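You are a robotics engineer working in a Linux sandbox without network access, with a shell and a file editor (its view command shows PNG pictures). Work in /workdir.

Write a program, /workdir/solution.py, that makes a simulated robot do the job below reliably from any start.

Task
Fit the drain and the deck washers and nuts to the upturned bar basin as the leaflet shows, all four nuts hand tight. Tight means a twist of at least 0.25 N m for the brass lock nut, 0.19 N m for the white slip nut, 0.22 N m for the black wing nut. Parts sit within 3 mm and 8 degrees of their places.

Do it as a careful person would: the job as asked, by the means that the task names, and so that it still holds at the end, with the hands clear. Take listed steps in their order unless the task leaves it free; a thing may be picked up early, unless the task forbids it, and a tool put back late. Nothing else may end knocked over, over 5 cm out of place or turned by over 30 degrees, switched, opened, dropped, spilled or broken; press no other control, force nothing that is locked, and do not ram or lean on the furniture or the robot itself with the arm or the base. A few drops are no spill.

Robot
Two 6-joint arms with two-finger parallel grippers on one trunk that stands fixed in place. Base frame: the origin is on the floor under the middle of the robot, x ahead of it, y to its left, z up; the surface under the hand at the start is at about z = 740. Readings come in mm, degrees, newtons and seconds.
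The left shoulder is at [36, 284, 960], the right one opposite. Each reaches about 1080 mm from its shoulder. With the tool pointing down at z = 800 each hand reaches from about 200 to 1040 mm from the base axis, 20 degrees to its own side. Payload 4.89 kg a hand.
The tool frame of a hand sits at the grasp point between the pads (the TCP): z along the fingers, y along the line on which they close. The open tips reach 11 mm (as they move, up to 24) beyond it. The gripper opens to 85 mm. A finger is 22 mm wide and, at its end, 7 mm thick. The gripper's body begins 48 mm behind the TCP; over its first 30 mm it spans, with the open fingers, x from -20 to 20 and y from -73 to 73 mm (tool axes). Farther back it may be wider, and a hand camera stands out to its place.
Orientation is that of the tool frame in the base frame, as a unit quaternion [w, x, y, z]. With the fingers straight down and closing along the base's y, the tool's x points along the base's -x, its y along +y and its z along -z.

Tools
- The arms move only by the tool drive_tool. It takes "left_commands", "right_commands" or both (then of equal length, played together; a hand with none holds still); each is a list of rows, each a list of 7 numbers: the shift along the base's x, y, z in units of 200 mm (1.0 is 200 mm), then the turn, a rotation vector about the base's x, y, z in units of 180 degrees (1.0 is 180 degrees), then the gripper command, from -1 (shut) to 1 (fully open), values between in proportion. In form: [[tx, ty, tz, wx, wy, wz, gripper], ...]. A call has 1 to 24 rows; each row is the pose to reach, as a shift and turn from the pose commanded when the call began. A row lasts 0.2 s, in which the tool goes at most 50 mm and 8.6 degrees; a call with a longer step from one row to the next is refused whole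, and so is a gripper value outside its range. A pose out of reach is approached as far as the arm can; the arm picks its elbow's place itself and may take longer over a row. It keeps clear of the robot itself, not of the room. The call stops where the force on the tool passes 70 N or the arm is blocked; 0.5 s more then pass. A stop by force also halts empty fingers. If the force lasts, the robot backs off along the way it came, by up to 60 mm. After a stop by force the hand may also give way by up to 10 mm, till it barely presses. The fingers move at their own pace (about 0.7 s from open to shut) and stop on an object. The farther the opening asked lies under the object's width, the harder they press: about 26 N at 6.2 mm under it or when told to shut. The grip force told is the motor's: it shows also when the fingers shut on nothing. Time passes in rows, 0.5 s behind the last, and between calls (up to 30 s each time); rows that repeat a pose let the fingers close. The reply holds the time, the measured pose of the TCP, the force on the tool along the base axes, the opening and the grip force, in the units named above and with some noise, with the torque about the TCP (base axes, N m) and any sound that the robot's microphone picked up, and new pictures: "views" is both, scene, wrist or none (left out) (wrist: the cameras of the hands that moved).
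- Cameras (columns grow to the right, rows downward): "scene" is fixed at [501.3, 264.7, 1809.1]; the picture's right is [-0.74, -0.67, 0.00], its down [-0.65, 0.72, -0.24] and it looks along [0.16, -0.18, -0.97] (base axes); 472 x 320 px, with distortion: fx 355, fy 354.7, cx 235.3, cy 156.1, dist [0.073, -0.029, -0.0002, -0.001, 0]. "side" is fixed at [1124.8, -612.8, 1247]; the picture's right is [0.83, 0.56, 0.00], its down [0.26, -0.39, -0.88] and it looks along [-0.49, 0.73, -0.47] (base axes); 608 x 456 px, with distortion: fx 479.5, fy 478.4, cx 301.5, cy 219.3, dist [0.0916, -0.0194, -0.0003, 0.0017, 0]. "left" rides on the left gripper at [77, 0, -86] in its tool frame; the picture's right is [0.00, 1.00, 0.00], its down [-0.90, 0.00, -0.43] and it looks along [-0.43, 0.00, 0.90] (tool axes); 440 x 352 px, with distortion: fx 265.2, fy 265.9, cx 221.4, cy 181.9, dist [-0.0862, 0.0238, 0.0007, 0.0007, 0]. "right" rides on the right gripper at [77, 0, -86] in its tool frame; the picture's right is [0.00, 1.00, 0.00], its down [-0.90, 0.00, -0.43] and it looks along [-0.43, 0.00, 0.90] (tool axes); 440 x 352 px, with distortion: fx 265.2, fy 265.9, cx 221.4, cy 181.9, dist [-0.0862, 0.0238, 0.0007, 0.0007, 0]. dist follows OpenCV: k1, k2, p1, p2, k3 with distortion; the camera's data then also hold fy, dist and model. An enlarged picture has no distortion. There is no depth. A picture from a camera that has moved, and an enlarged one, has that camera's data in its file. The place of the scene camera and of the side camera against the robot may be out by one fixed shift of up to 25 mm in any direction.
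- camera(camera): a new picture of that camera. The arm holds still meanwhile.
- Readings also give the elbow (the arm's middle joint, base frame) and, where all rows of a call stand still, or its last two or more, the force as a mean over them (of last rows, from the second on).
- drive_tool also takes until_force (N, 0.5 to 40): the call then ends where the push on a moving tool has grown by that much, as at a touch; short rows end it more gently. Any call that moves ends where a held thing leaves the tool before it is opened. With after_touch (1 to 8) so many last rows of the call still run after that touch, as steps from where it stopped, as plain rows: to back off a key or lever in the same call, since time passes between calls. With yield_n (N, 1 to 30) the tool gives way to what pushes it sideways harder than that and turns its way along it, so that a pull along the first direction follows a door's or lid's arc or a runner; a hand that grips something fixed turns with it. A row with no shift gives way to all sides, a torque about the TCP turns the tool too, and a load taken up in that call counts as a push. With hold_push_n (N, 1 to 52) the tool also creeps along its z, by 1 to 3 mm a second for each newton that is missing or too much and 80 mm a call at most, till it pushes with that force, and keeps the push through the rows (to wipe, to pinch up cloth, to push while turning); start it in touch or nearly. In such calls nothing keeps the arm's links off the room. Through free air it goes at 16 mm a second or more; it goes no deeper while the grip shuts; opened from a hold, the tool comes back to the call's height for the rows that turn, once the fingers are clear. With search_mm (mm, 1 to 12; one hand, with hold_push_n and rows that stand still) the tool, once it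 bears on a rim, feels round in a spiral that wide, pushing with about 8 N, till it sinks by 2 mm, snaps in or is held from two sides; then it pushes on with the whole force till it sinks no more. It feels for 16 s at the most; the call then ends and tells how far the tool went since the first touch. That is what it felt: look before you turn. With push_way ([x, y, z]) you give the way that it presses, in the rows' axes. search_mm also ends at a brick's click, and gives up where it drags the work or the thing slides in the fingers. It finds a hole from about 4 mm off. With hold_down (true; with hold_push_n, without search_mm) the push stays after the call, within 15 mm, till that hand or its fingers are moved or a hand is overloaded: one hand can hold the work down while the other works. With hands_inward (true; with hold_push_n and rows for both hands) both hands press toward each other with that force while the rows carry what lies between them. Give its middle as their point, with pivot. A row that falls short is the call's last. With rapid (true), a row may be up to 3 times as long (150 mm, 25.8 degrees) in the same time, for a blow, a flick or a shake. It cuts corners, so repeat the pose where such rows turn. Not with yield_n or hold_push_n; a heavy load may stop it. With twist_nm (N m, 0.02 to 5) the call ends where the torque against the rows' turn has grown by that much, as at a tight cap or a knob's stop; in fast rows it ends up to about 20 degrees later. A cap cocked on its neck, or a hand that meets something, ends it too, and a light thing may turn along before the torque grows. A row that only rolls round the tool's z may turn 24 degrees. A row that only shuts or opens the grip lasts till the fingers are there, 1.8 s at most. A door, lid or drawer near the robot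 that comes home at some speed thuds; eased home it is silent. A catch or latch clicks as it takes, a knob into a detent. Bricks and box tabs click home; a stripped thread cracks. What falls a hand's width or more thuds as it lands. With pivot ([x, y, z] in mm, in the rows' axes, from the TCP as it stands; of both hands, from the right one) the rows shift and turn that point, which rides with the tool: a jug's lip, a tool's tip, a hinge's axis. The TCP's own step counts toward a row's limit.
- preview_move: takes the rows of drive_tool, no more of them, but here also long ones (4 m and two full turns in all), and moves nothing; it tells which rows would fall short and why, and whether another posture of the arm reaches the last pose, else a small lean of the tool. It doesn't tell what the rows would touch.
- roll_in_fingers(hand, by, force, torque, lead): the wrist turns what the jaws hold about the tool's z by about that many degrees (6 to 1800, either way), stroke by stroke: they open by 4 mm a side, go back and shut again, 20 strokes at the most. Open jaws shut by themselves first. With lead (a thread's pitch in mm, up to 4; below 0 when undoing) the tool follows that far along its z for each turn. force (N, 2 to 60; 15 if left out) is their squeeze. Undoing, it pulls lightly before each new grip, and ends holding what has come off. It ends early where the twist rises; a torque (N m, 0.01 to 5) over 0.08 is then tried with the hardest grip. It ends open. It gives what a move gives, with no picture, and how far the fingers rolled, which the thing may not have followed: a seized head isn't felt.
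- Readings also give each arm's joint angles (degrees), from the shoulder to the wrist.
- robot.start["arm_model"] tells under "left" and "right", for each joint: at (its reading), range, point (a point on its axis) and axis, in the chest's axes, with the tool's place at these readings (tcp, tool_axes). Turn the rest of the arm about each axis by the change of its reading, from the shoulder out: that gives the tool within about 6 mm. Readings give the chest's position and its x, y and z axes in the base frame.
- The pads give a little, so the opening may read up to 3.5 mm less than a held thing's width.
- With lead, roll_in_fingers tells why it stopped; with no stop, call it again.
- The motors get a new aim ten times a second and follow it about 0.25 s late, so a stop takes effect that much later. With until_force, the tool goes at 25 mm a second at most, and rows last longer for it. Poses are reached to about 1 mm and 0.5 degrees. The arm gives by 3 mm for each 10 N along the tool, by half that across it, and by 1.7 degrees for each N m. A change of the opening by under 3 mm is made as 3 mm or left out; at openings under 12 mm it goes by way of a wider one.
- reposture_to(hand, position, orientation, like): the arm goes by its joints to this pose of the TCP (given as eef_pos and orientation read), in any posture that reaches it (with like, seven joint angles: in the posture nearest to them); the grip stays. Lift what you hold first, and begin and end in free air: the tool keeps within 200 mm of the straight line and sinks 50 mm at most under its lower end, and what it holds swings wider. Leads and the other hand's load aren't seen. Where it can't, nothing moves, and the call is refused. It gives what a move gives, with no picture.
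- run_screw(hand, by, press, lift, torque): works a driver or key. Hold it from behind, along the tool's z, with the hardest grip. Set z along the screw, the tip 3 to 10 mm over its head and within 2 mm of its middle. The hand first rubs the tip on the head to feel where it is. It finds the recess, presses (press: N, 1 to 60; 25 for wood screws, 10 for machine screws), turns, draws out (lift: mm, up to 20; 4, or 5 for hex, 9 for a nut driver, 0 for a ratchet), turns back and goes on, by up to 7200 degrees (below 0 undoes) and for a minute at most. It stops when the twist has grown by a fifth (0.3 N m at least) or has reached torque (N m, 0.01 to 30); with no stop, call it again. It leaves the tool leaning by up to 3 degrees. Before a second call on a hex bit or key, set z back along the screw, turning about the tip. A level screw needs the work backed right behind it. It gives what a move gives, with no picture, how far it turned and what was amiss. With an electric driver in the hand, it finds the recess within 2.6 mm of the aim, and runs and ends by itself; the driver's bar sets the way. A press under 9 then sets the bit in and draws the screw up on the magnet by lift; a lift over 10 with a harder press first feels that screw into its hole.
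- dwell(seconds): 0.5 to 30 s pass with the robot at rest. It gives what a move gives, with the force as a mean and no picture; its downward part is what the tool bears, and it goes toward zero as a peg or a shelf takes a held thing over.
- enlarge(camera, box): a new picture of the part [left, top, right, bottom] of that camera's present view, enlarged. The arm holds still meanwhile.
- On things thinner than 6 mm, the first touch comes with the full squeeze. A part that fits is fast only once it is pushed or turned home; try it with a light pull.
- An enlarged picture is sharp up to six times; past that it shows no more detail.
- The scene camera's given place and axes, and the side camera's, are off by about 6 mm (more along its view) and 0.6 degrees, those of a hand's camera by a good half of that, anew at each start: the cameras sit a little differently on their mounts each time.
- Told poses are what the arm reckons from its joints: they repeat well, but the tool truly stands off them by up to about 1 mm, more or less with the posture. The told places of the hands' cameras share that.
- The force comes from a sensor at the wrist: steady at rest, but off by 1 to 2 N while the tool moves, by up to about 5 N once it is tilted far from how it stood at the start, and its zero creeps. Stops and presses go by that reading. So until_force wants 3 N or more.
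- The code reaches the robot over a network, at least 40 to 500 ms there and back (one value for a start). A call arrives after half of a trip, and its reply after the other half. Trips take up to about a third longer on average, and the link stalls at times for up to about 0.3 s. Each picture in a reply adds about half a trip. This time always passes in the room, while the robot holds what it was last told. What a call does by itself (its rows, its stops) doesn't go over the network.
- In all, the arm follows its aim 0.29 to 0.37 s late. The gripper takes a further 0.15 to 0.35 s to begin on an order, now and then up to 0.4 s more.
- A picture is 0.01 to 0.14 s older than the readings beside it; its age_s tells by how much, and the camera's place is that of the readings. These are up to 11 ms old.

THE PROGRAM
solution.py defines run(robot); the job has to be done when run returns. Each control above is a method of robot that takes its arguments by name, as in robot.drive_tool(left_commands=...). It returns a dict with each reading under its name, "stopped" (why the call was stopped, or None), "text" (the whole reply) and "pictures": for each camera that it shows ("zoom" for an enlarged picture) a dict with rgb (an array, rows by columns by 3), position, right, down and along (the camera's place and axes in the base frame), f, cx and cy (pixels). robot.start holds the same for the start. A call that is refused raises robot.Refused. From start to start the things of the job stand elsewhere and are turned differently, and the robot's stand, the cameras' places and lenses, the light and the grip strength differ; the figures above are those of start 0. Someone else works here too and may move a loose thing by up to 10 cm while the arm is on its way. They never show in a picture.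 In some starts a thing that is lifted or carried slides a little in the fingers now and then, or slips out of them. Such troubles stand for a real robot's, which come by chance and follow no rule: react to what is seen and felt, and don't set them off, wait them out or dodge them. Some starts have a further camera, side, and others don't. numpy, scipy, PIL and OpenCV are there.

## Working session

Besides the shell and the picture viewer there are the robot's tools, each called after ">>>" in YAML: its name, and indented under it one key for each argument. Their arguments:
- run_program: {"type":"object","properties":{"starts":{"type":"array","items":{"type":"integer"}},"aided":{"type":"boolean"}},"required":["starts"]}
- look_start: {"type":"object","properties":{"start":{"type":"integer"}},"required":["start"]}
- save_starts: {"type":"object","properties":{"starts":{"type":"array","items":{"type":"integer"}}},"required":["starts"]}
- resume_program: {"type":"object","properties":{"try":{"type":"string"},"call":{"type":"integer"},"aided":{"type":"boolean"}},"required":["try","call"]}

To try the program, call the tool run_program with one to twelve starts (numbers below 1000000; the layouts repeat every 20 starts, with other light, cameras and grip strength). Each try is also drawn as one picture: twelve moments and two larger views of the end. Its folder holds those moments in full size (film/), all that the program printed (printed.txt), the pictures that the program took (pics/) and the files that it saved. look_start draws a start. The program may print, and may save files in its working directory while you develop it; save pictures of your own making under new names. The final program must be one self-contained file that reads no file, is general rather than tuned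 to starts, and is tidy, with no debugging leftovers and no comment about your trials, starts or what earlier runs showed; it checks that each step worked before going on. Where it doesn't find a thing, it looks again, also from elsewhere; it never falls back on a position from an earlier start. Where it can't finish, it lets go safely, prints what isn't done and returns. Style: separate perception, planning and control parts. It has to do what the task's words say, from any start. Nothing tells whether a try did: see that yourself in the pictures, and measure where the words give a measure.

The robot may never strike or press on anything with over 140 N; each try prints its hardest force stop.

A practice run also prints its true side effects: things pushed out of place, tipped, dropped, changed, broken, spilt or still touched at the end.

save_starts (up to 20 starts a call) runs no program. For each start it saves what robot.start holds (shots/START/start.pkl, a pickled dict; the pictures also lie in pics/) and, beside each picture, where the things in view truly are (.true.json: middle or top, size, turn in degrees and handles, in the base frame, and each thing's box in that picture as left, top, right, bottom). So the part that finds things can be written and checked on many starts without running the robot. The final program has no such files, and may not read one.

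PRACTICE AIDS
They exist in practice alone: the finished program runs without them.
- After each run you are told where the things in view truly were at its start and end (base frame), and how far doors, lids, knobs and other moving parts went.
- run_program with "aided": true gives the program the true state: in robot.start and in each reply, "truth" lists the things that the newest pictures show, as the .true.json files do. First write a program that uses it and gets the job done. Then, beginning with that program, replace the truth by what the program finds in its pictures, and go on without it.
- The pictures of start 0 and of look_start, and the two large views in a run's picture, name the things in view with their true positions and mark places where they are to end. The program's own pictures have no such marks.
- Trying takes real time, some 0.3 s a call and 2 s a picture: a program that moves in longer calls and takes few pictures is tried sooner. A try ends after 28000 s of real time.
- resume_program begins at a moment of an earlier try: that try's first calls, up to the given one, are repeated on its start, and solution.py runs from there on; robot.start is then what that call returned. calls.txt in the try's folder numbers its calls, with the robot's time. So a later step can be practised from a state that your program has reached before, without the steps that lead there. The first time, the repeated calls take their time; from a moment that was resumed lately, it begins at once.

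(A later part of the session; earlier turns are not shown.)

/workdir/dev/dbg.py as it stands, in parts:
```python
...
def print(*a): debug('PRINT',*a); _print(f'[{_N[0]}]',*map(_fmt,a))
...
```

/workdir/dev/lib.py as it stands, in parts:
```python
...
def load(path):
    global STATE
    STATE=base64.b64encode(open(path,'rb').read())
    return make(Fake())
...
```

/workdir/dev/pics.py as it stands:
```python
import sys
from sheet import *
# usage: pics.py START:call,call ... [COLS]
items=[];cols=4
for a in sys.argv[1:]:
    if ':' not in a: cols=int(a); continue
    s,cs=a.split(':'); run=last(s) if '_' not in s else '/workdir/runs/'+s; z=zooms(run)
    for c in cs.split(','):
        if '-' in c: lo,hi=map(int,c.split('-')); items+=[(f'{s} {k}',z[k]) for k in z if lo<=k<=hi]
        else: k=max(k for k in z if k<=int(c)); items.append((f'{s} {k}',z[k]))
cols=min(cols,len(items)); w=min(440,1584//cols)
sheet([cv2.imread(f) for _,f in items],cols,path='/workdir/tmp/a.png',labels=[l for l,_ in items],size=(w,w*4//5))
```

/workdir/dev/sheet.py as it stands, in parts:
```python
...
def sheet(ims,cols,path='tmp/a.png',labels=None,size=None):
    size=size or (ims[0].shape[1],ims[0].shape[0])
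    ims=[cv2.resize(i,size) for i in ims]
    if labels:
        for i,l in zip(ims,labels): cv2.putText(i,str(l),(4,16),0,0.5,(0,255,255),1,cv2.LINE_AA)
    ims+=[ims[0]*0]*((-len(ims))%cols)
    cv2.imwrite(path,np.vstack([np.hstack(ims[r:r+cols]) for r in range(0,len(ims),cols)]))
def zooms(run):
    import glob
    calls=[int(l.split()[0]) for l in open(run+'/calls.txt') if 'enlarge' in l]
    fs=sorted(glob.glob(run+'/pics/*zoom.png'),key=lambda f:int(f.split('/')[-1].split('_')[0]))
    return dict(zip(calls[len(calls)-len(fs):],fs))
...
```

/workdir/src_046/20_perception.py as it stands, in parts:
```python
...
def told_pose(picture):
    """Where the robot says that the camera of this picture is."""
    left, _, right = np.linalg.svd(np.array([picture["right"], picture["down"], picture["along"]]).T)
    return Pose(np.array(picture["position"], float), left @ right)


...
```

View /workdir/runs/046_start1020/film.png

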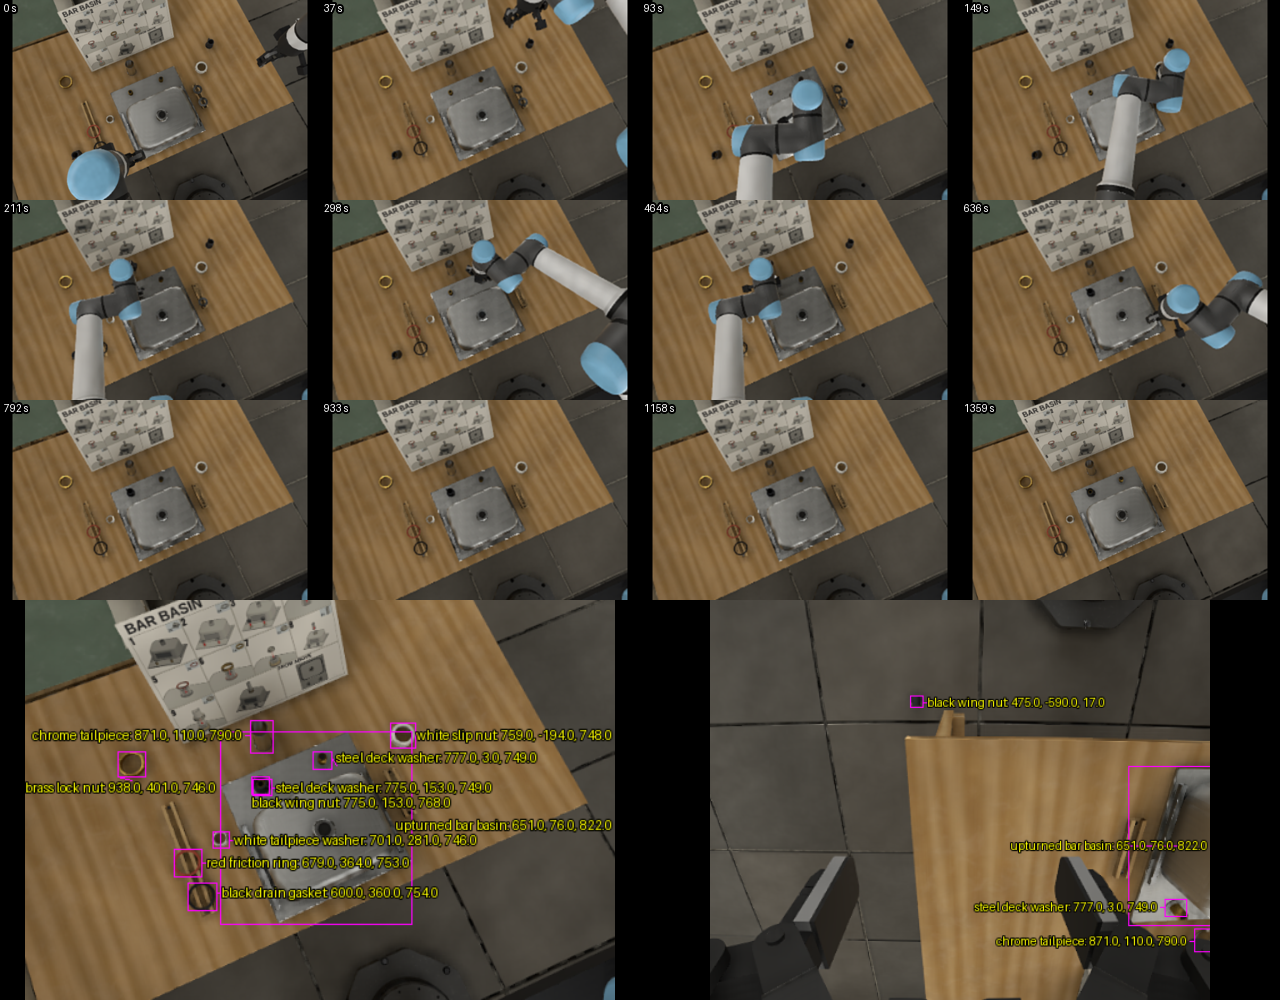

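```bash
cd /workdir; ls runs/046_start1020/pics | wc -l; ls runs/046_start1020/film; cat dev/sheet.py | head -40; awk '$2>470 && $2<640' runs/046_start1020/calls.txt | awk '{printf "%s:%s:%s ", $1,$2,substr($4,1,3)} END {print ""}'
```

```text
438
00_0s.png
01_37s.png
02_93s.png
03_149s.png
04_211s.png
05_298s.png
06_464s.png
07_636s.png
08_792s.png
09_933s.png
10_1158s.png
11_1359s.png
import cv2,numpy as np
def sheet(ims,cols,path='tmp/a.png',labels=None,size=None):
    size=size or (ims[0].shape[1],ims[0].shape[0])
    ims=[cv2.resize(i,size) for i in ims]
    if labels:
        for i,l in zip(ims,labels): cv2.putText(i,str(l),(4,16),0,0.5,(0,255,255),1,cv2.LINE_AA)
    ims+=[ims[0]*0]*((-len(ims))%cols)
    cv2.imwrite(path,np.vstack([np.hstack(ims[r:r+cols]) for r in range(0,len(ims),cols)]))
def zooms(run):
    import glob
    calls=[int(l.split()[0]) for l in open(run+'/calls.txt') if 'enlarge' in l]
    fs=sorted(glob.glob(run+'/pics/*zoom.png'),key=lambda f:int(f.split('/')[-1].split('_')[0]))
    return dict(zip(calls[len(calls)-len(fs):],fs))
def last(start):
    import glob
    return sorted(glob.glob(f'/workdir/runs/*_start{start}'))[-1]
217:471.8:dri 218:475.6:dri 219:477.2:dri 220:479.7:dri 221:480.9:dwe 222:483.1:dri 223:484.6:dri 224:485.6:dri 225:486.7:dwe 226:487.7:dri 227:488.8:dwe 228:489.8:dri 229:490.9:dwe 230:491.9:dri 231:493.0:dwe 232:494.0:dri 233:495.1:dwe 234:496.1:dri 235:497.2:dwe 236:498.2:dri 237:499.3:dwe 238:500.3:dri 239:501.4:dwe 240:502.4:dri 241:503.5:dwe 242:505.4:dri 243:506.5:dwe 244:507.5:dri 245:508.6:dwe 246:509.6:dri 247:510.8:dwe 248:511.7:dri 249:512.9:dwe 250:513.9:dri 251:515.0:dwe 252:516.0:dri 253:517.1:dwe 254:519.0:dri 255:520.1:dwe 256:521.1:dri 257:522.2:dwe 258:523.2:dri 259:524.3:dwe 260:525.7:dri 261:527.1:dri 262:528.7:dri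 263:530.6:dri 264:530.8:enl 265:532.3:dri 266:533.7:dri 267:535.1:dri 268:538.9:dri 269:542.3:dri 270:543.5:dri 271:544.6:dri 272:551.0:dri 273:554.2:dri 274:556.0:dri 275:556.1:enl 276:560.6:dri 277:561.6:dri 278:571.3:dri 279:571.4:enl 280:574.1:dri 281:575.7:dri 282:575.8:enl 283:577.6:enl 284:581.4:dri 285:581.6:enl 286:587.2:dri 287:588.3:dri 288:598.0:dri 289:598.1:enl 290:599.3:dri 291:601.5:dri 292:603.3:dri 293:604.6:dri 294:605.9:dri 295:606.1:enl 296:610.0:dri 297:611.6:dwe 298:613.4:dri 299:615.2:dri 300:615.3:enl 301:618.5:dri 302:618.7:enl 303:621.8:dri 304:621.9:enl 305:623.7:enl 306:627.8:dri 307:628.0:enl 308:632.5:dri 309:632.6:enl 310:636.0:dri 311:636.1:enl 
```

```bash
cd /workdir/dev; python3 pics.py 046_start1020:275,279,282,283,285,289,295,300,302,304,305,307 4; python3 - <<'E'
from sheet import *
import json
z=zooms('/workdir/runs/046_start1020')
for k in (275,279,282,283,285,289,295,300,302,304,305,307):
    j=json.load(open(z[k].replace('.png','.json')))
    print(k,j.get('position'),j.get('along'))
E
```

```text
275 [746.7, -279.5, 1146.7] [0.4296, 0.0005, -0.903]
279 [772.9, -278.3, 924.9] [0.4297, -0.0071, -0.903]
282 [745.9, -279.5, 1146.9] [0.4315, 0.0004, -0.9021]
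283 [745.9, -279.5, 1146.8] [0.4316, 0.0004, -0.9021]
285 [690.7, -359.2, 1147.1] [0.4316, 0.0004, -0.9021]
289 [716.5, -357.0, 925.2] [0.4316, -0.0191, -0.9019]
295 [716.4, -356.0, 904.1] [0.4311, -0.0192, -0.902]
300 [689.9, -359.9, 1147.1] [0.4283, 0.0024, -0.9036]
302 [746.8, -280.0, 1147.5] [0.428, 0.0022, -0.9038]
304 [757.3, -169.5, 1146.7] [0.4283, -0.0012, -0.9036]
305 [757.6, -170.1, 1146.8] [0.4288, -0.0001, -0.9034]
307 [757.3, -470.1, 1147.3] [0.4286, -0.0005, -0.9035]
```

View /workdir/tmp/a.png

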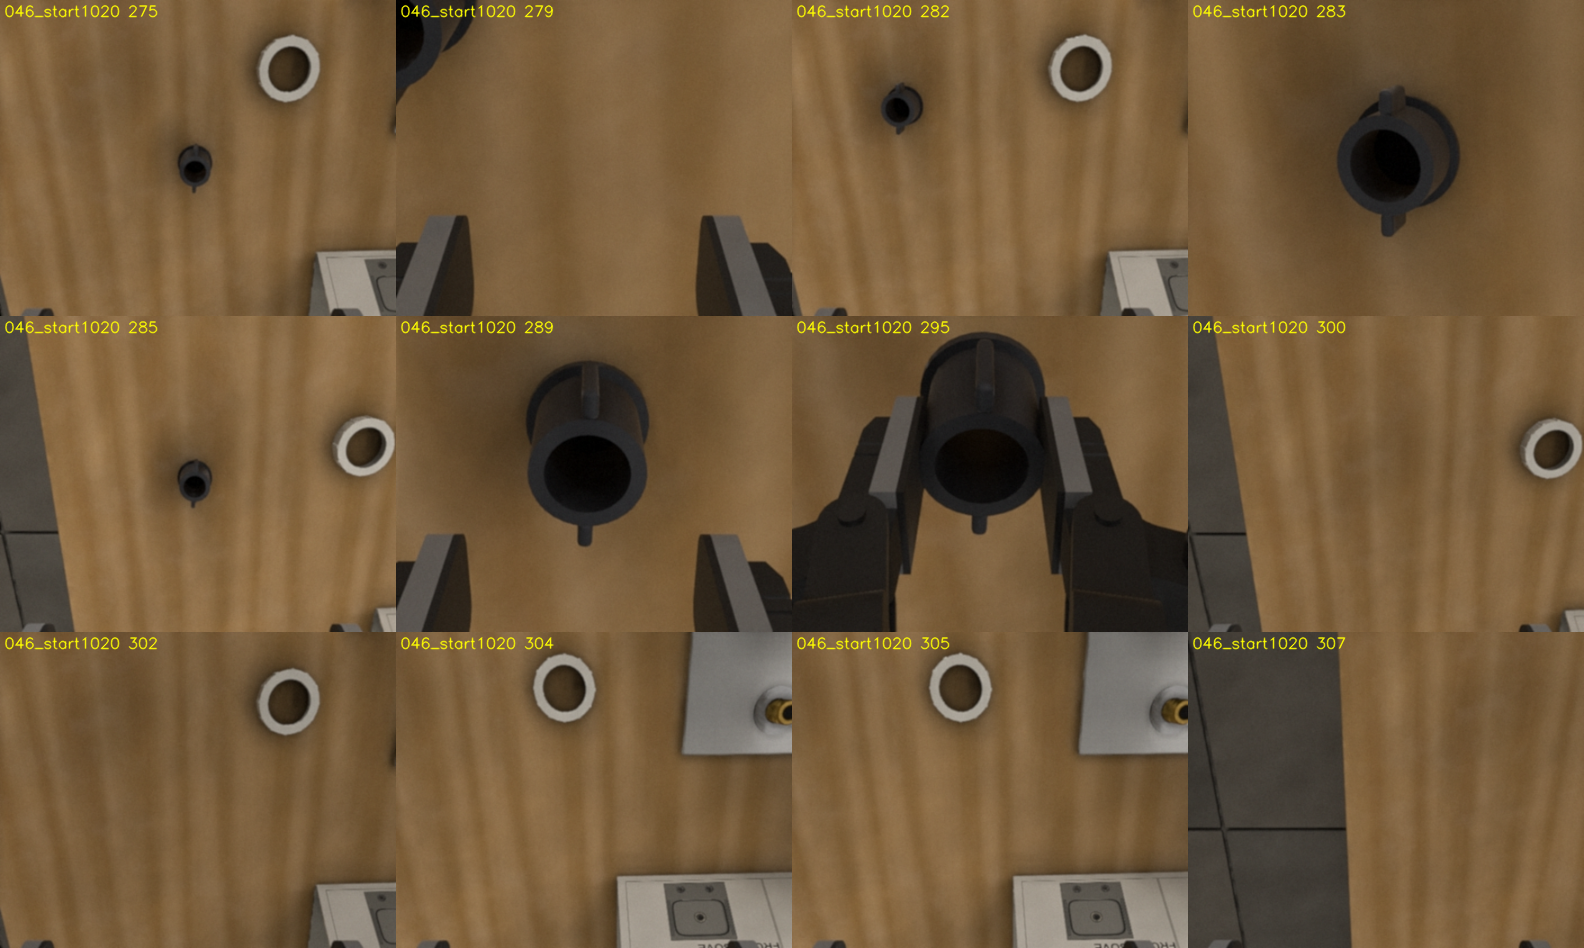

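```bash
cd /workdir; grep -n "def plan_route" -A48 src/30_planning.py; grep -n "def sighting_pose" -A22 src/30_planning.py; cat > /tmp/peek.py <<'E'
def run(robot):
    print(robot.start["text"][:1500])
E
cp /tmp/peek.py solution.py
```

```text
225:def plan_route(scene, kinematics, start, goal, points, margin=20.0):
226-    """Corner poses of a free way from start to goal, each with the laps of the leg to it; or None.
227-    The hand rises over all loose things, crosses over and comes down; where it can't reach so
228-    far at that height, it draws in."""
229-    hang = max(pose.p[2] - pose.to_base(points)[:, 2].min() for pose in (start, goal))
230-    cruise = scene.floor + CRUISE + hang
231-    heights = max(start.p[2], goal.p[2], cruise) + np.arange(0.0, 330.0, 22.0)
232-    crossings = ([raised(kinematics, pose, height, spare) for pose in (start, goal)]
233-                 for spare, height in product((4.0, 60.0, 130.0, 220.0), heights))
234-    for ends in chain([[start, goal]] if min(start.p[2], goal.p[2]) >= cruise else [], crossings):
235-        if None in ends:
236-            continue
237-        laps = next((n for n in (0, 1, -1) if kinematics.reaches([ends[0]] + line(*ends, laps=n), 3.0, 173.5)), None)
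238-        if laps is None or scene.clearance([ends[0]] + line(*ends, step=14.0, laps=laps), points) < margin:
239-            continue
240-        if all(scene.clearance(line(a, b, step=14.0), points) >= min(0.6 * margin, scene.clearance([a], points) - 2.0)
241-               for a, b in zip((start, goal), ends)):
242-            return [(ends[0], 0), (ends[1], laps), (goal, 0)]
243-    return None
244-
245-
246-def raised(kinematics, pose, height, spare):
247-    """The pose brought to this height, and drawn in until the arm has this much reach to spare."""
248-    inward = unit((kinematics.base - pose.p) * [1, 1, 0])
249-    for back in np.arange(0.0, 360.0, 15.0):
250-        candidate = pose.shifted((height - pose.p[2]) * UP + back * inward)
251-        if kinematics.posture(candidate)[0] >= spare:
252-            return candidate
253-    return None
254-
255-
256-def hand_at(point, axes, in_tool):
257-    """The pose with these axes in which the given point of the tool frame lies at point."""
258-    return Pose(np.asarray(point, float) - axes @ np.asarray(in_tool, float), axes)
259-
260-
261-def hand_for(held, centre, yaw):
262-    """The pose that puts a held ring (given in the tool frame) upright with its top at centre."""
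263-    upright = tool_axes(yaw) @ swing(held.axis, -UP)
264-    return hand_at(centre, upright, held.centre)
265-
266-
267-def grip_point(kind, pitch):
268-    """Where the middle of a gripped part's top face lies in the tool frame."""
269-    sine, cosine = np.sin(np.radians(pitch)), np.cos(np.radians(pitch))
270-    back = (kind.depth - 11.0 * abs(sine) * (kind.depth > 8)) / cosine
271-    return np.array([8.0 * sine if kind.offset else 0.0, kind.offset, tip_reach(kind.width) - back])
272-
273-
468:def sighting_pose(scene, kinematics, held, post, step, yaw):
469-    """A pose near the post from which the camera sees it past the held part; or None."""
470-    points = np.vstack([hand_points(held.kind.width), ring_points(held)])
471-    for ahead, lift in sorted(product((0.0, 15.0, 30.0, 45.0, 60.0), (18.0, 30.0, 45.0, 70.0)), key=sum):
472-        pose = over_post(scene, held, post, step.entry + lift, yaw).shifted(ahead * direction(yaw))
473-        if kinematics.reaches([pose]) and sees(scene, pose, post, held) and scene.clearance([pose], points) > 12.0:
474-            return pose
475-    return None
476-
477-
478-def plan_seat(scene, kinematics, held, post, step):
479-    """The yaw in which to put a held part on its post, and how low the hand can take it; or None."""
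480-    best, least = None, np.inf
481-    hands = [hand_points(held.kind.width + extra) for extra in (0.0, 9.0)]
482-    for yaw in by_size(160.0, 20.0):
483-        top = over_post(scene, held, post, step.entry + 18.0, yaw)
484-        if not kinematics.reaches([top]):
485-            continue
486-        room, low = np.inf, None
487-        for height in np.arange(step.entry + 6.0, step.seat - 1.0, -1.0):
488-            pose = over_post(scene, held, post, height, yaw)
489-            if min(scene.clearance([pose], hand) for hand in hands) < 1.5 or not kinematics.reaches([pose]):
490-                break
```

>>> resume_program:
  try: "046_start1020"
  call: 296

```text
start 1020: the program ran to its end; ended at 610 s after 0 calls; force stops 0; side effects: barsink wing1 on the floor; picture: runs/047_start1020/film.png
truly, at the start (base frame, mm): upturned bar basin middle [651.0, 76.0, 822.0], turned 91.0 degrees; black drain gasket middle [600.0, 360.0, 754.0], turned -90.0 degrees; red friction ring middle [679.0, 364.0, 753.0], turned -90.0 degrees; white tailpiece washer middle [701.0, 281.0, 746.0], turned 177.0 degrees; chrome tailpiece middle [871.0, 110.0, 790.0], turned 54.0 degrees; steel deck washer middle [608.0, -130.0, 753.0], turned -90.0 degrees; steel deck washer middle [670.0, -132.0, 753.0], turned -86.0 degrees; brass lock nut middle [938.0, 401.0, 746.0], turned 95.0 degrees; white slip nut middle [759.0, -194.0, 748.0], turned -61.0 degrees; black wing nut middle [614.0, 460.0, 758.0], turned 126.0 degrees; black wing nut middle [848.0, -279.0, 758.0], turned -3.0 degrees
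truly, at the end (base frame, mm): upturned bar basin middle [651.0, 76.0, 822.0], turned 91.0 degrees; black drain gasket middle [600.0, 360.0, 754.0], turned -90.0 degrees; red friction ring middle [679.0, 364.0, 753.0], turned -90.0 degrees; white tailpiece washer middle [701.0, 281.0, 746.0], turned 177.0 degrees; chrome tailpiece middle [871.0, 110.0, 790.0], turned 54.0 degrees; steel deck washer middle [777.0, 3.0, 749.0], turned 66.0 degrees; steel deck washer middle [775.0, 153.0, 749.0], turned 54.0 degrees; brass lock nut middle [938.0, 401.0, 746.0], turned 95.0 degrees; white slip nut middle [759.0, -194.0, 748.0], turned -61.0 degrees; black wing nut middle [775.0, 153.0, 768.0], turned 36.0 degrees; black wing nut middle [643.0, -580.0, 537.0], turned -93.0 degrees
time_s: 610.0
left_eef_pos: [429.6, 429.6, 1090.0]
left_orientation: [0.0, 0.003, 1.0, -0.003]
left_wrist_force: [0.4, -0.3, -0.3]
left_torque: [0.05, 0.09, 0.02]
left_finger_gap: 17.6
left_grasp_force: 0.1
left_joint angles: [-23.0, -20.2, 0.0, 114.1, 93.8, 89.6, -23.3]
left_elbow: [-72.0, 356.1, 1359.1]
right_eef_pos: [786.9, -302.3, 904.1]
right_orientation: [0.002, 0.223, 0.975, -0.005]
right_wrist_force: [-0.4, -0.3, -0.1]
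right_torque: [0.02, -0.05, -0.01]
right_finger_gap: 22.1
right_grasp_force: 0.0
right_joint angles: [-1.1, 38.0, 0.0, 74.3, 112.4, 90.5, 24.6]
right_elbow: [322.1, -418.2, 1295.1]
right joints allow a turn about the tool's z of: [150.0, -200.0]
chest position: [0.1, -0.3, 960.2]
chest axes: [[1.0, -0.0001, 0.0], [0.0001, 1.0, 0.0001], [0.0, -0.0001, 1.0]]
heard: thud
stopped in row 8 (right hand): the held thing left the tool; the commanded pose is now the measured one
```

```bash
cd /workdir; cp dev/final_046.py solution.py
```

```text
(no output)
```

```bash
cd /workdir; cmp solution.py runs/046_start1012/solution.py && echo "solution.py is the tried file"; cd dev; python3 - <<'E'
from sheet import *
ims=[];labs=[]
for s in range(1012,1024):
    im=cv2.imread(f'/workdir/runs/046_start{s}/film.png')
    import glob
    f=sorted(glob.glob(f'/workdir/runs/046_start{s}/film/*.png'))[-1]
    ims.append(cv2.imread(f)); labs.append(s)
print(ims[0].shape)
sheet(ims,4,path='/workdir/tmp/a.png',labels=labs,size=(440,298))
E
grep -n -i "debug\|trial\|start [0-9]\|run [0-9]\|open(\|pickle\|truth" /workdir/solution.py | head; grep -c "" /workdir/solution.py; grep -n "print(" /workdir/solution.py
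```

```text
solution.py is the tried file
(400, 640, 3)
2229
2195:                print(f"Trying again: {trouble}.")
2226:        print(f"Stopping: {trouble}.")
2229:    print("Not done: " + ", ".join(undone) + "." if undone else "All parts are fitted and the four nuts are tight.")
```

View /workdir/tmp/a.png

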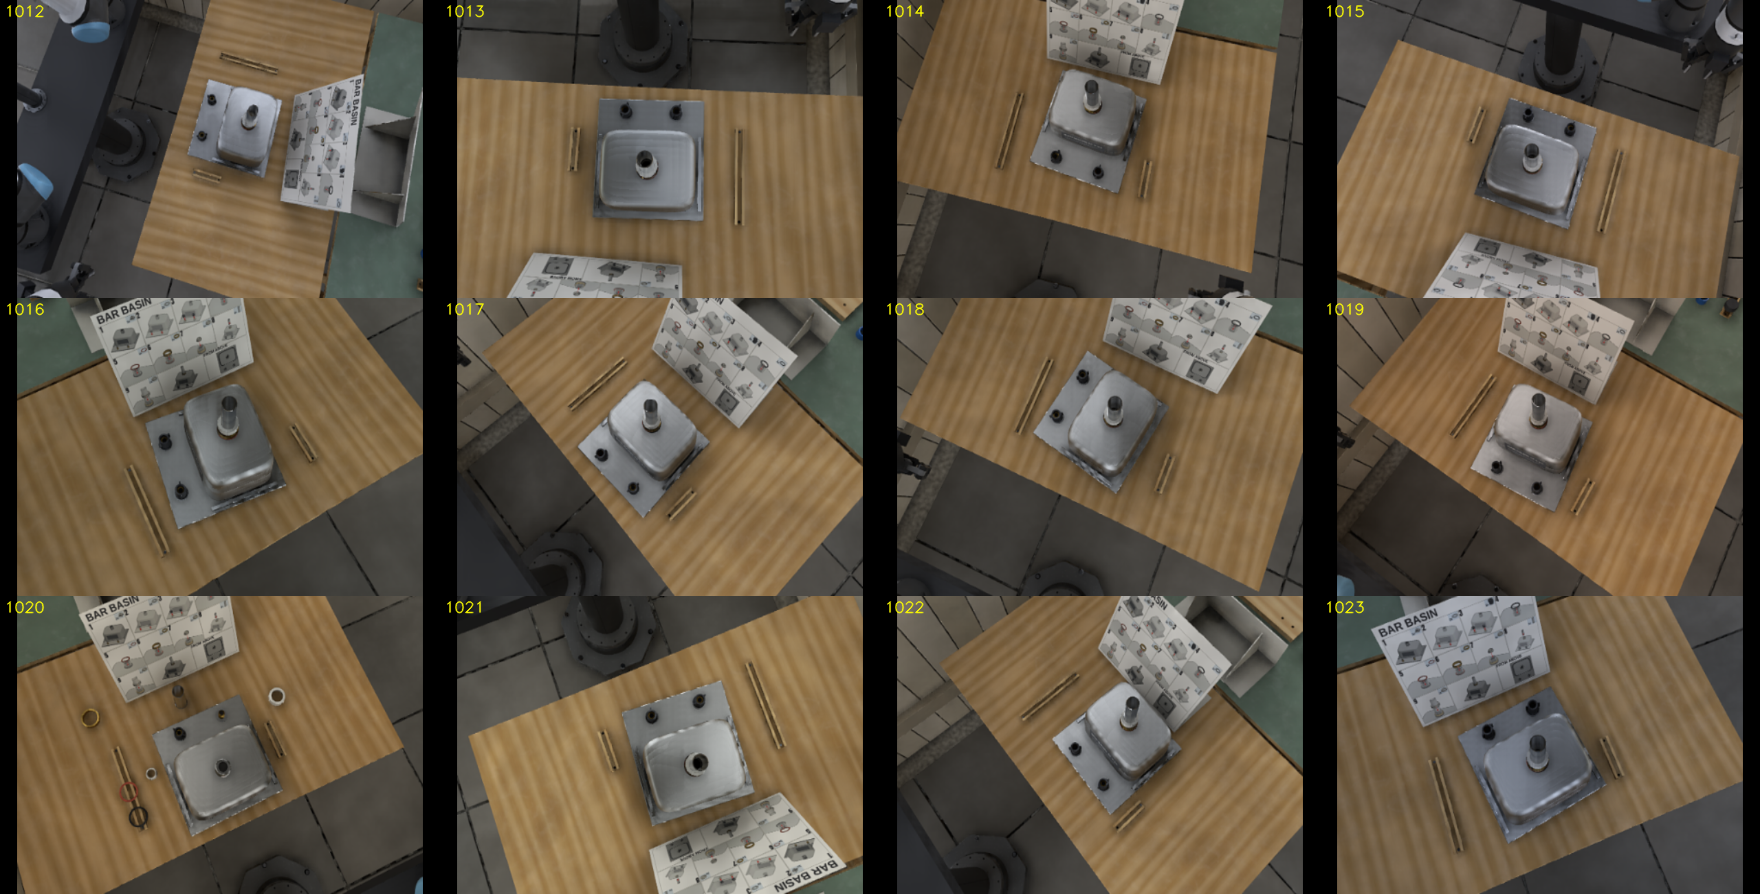

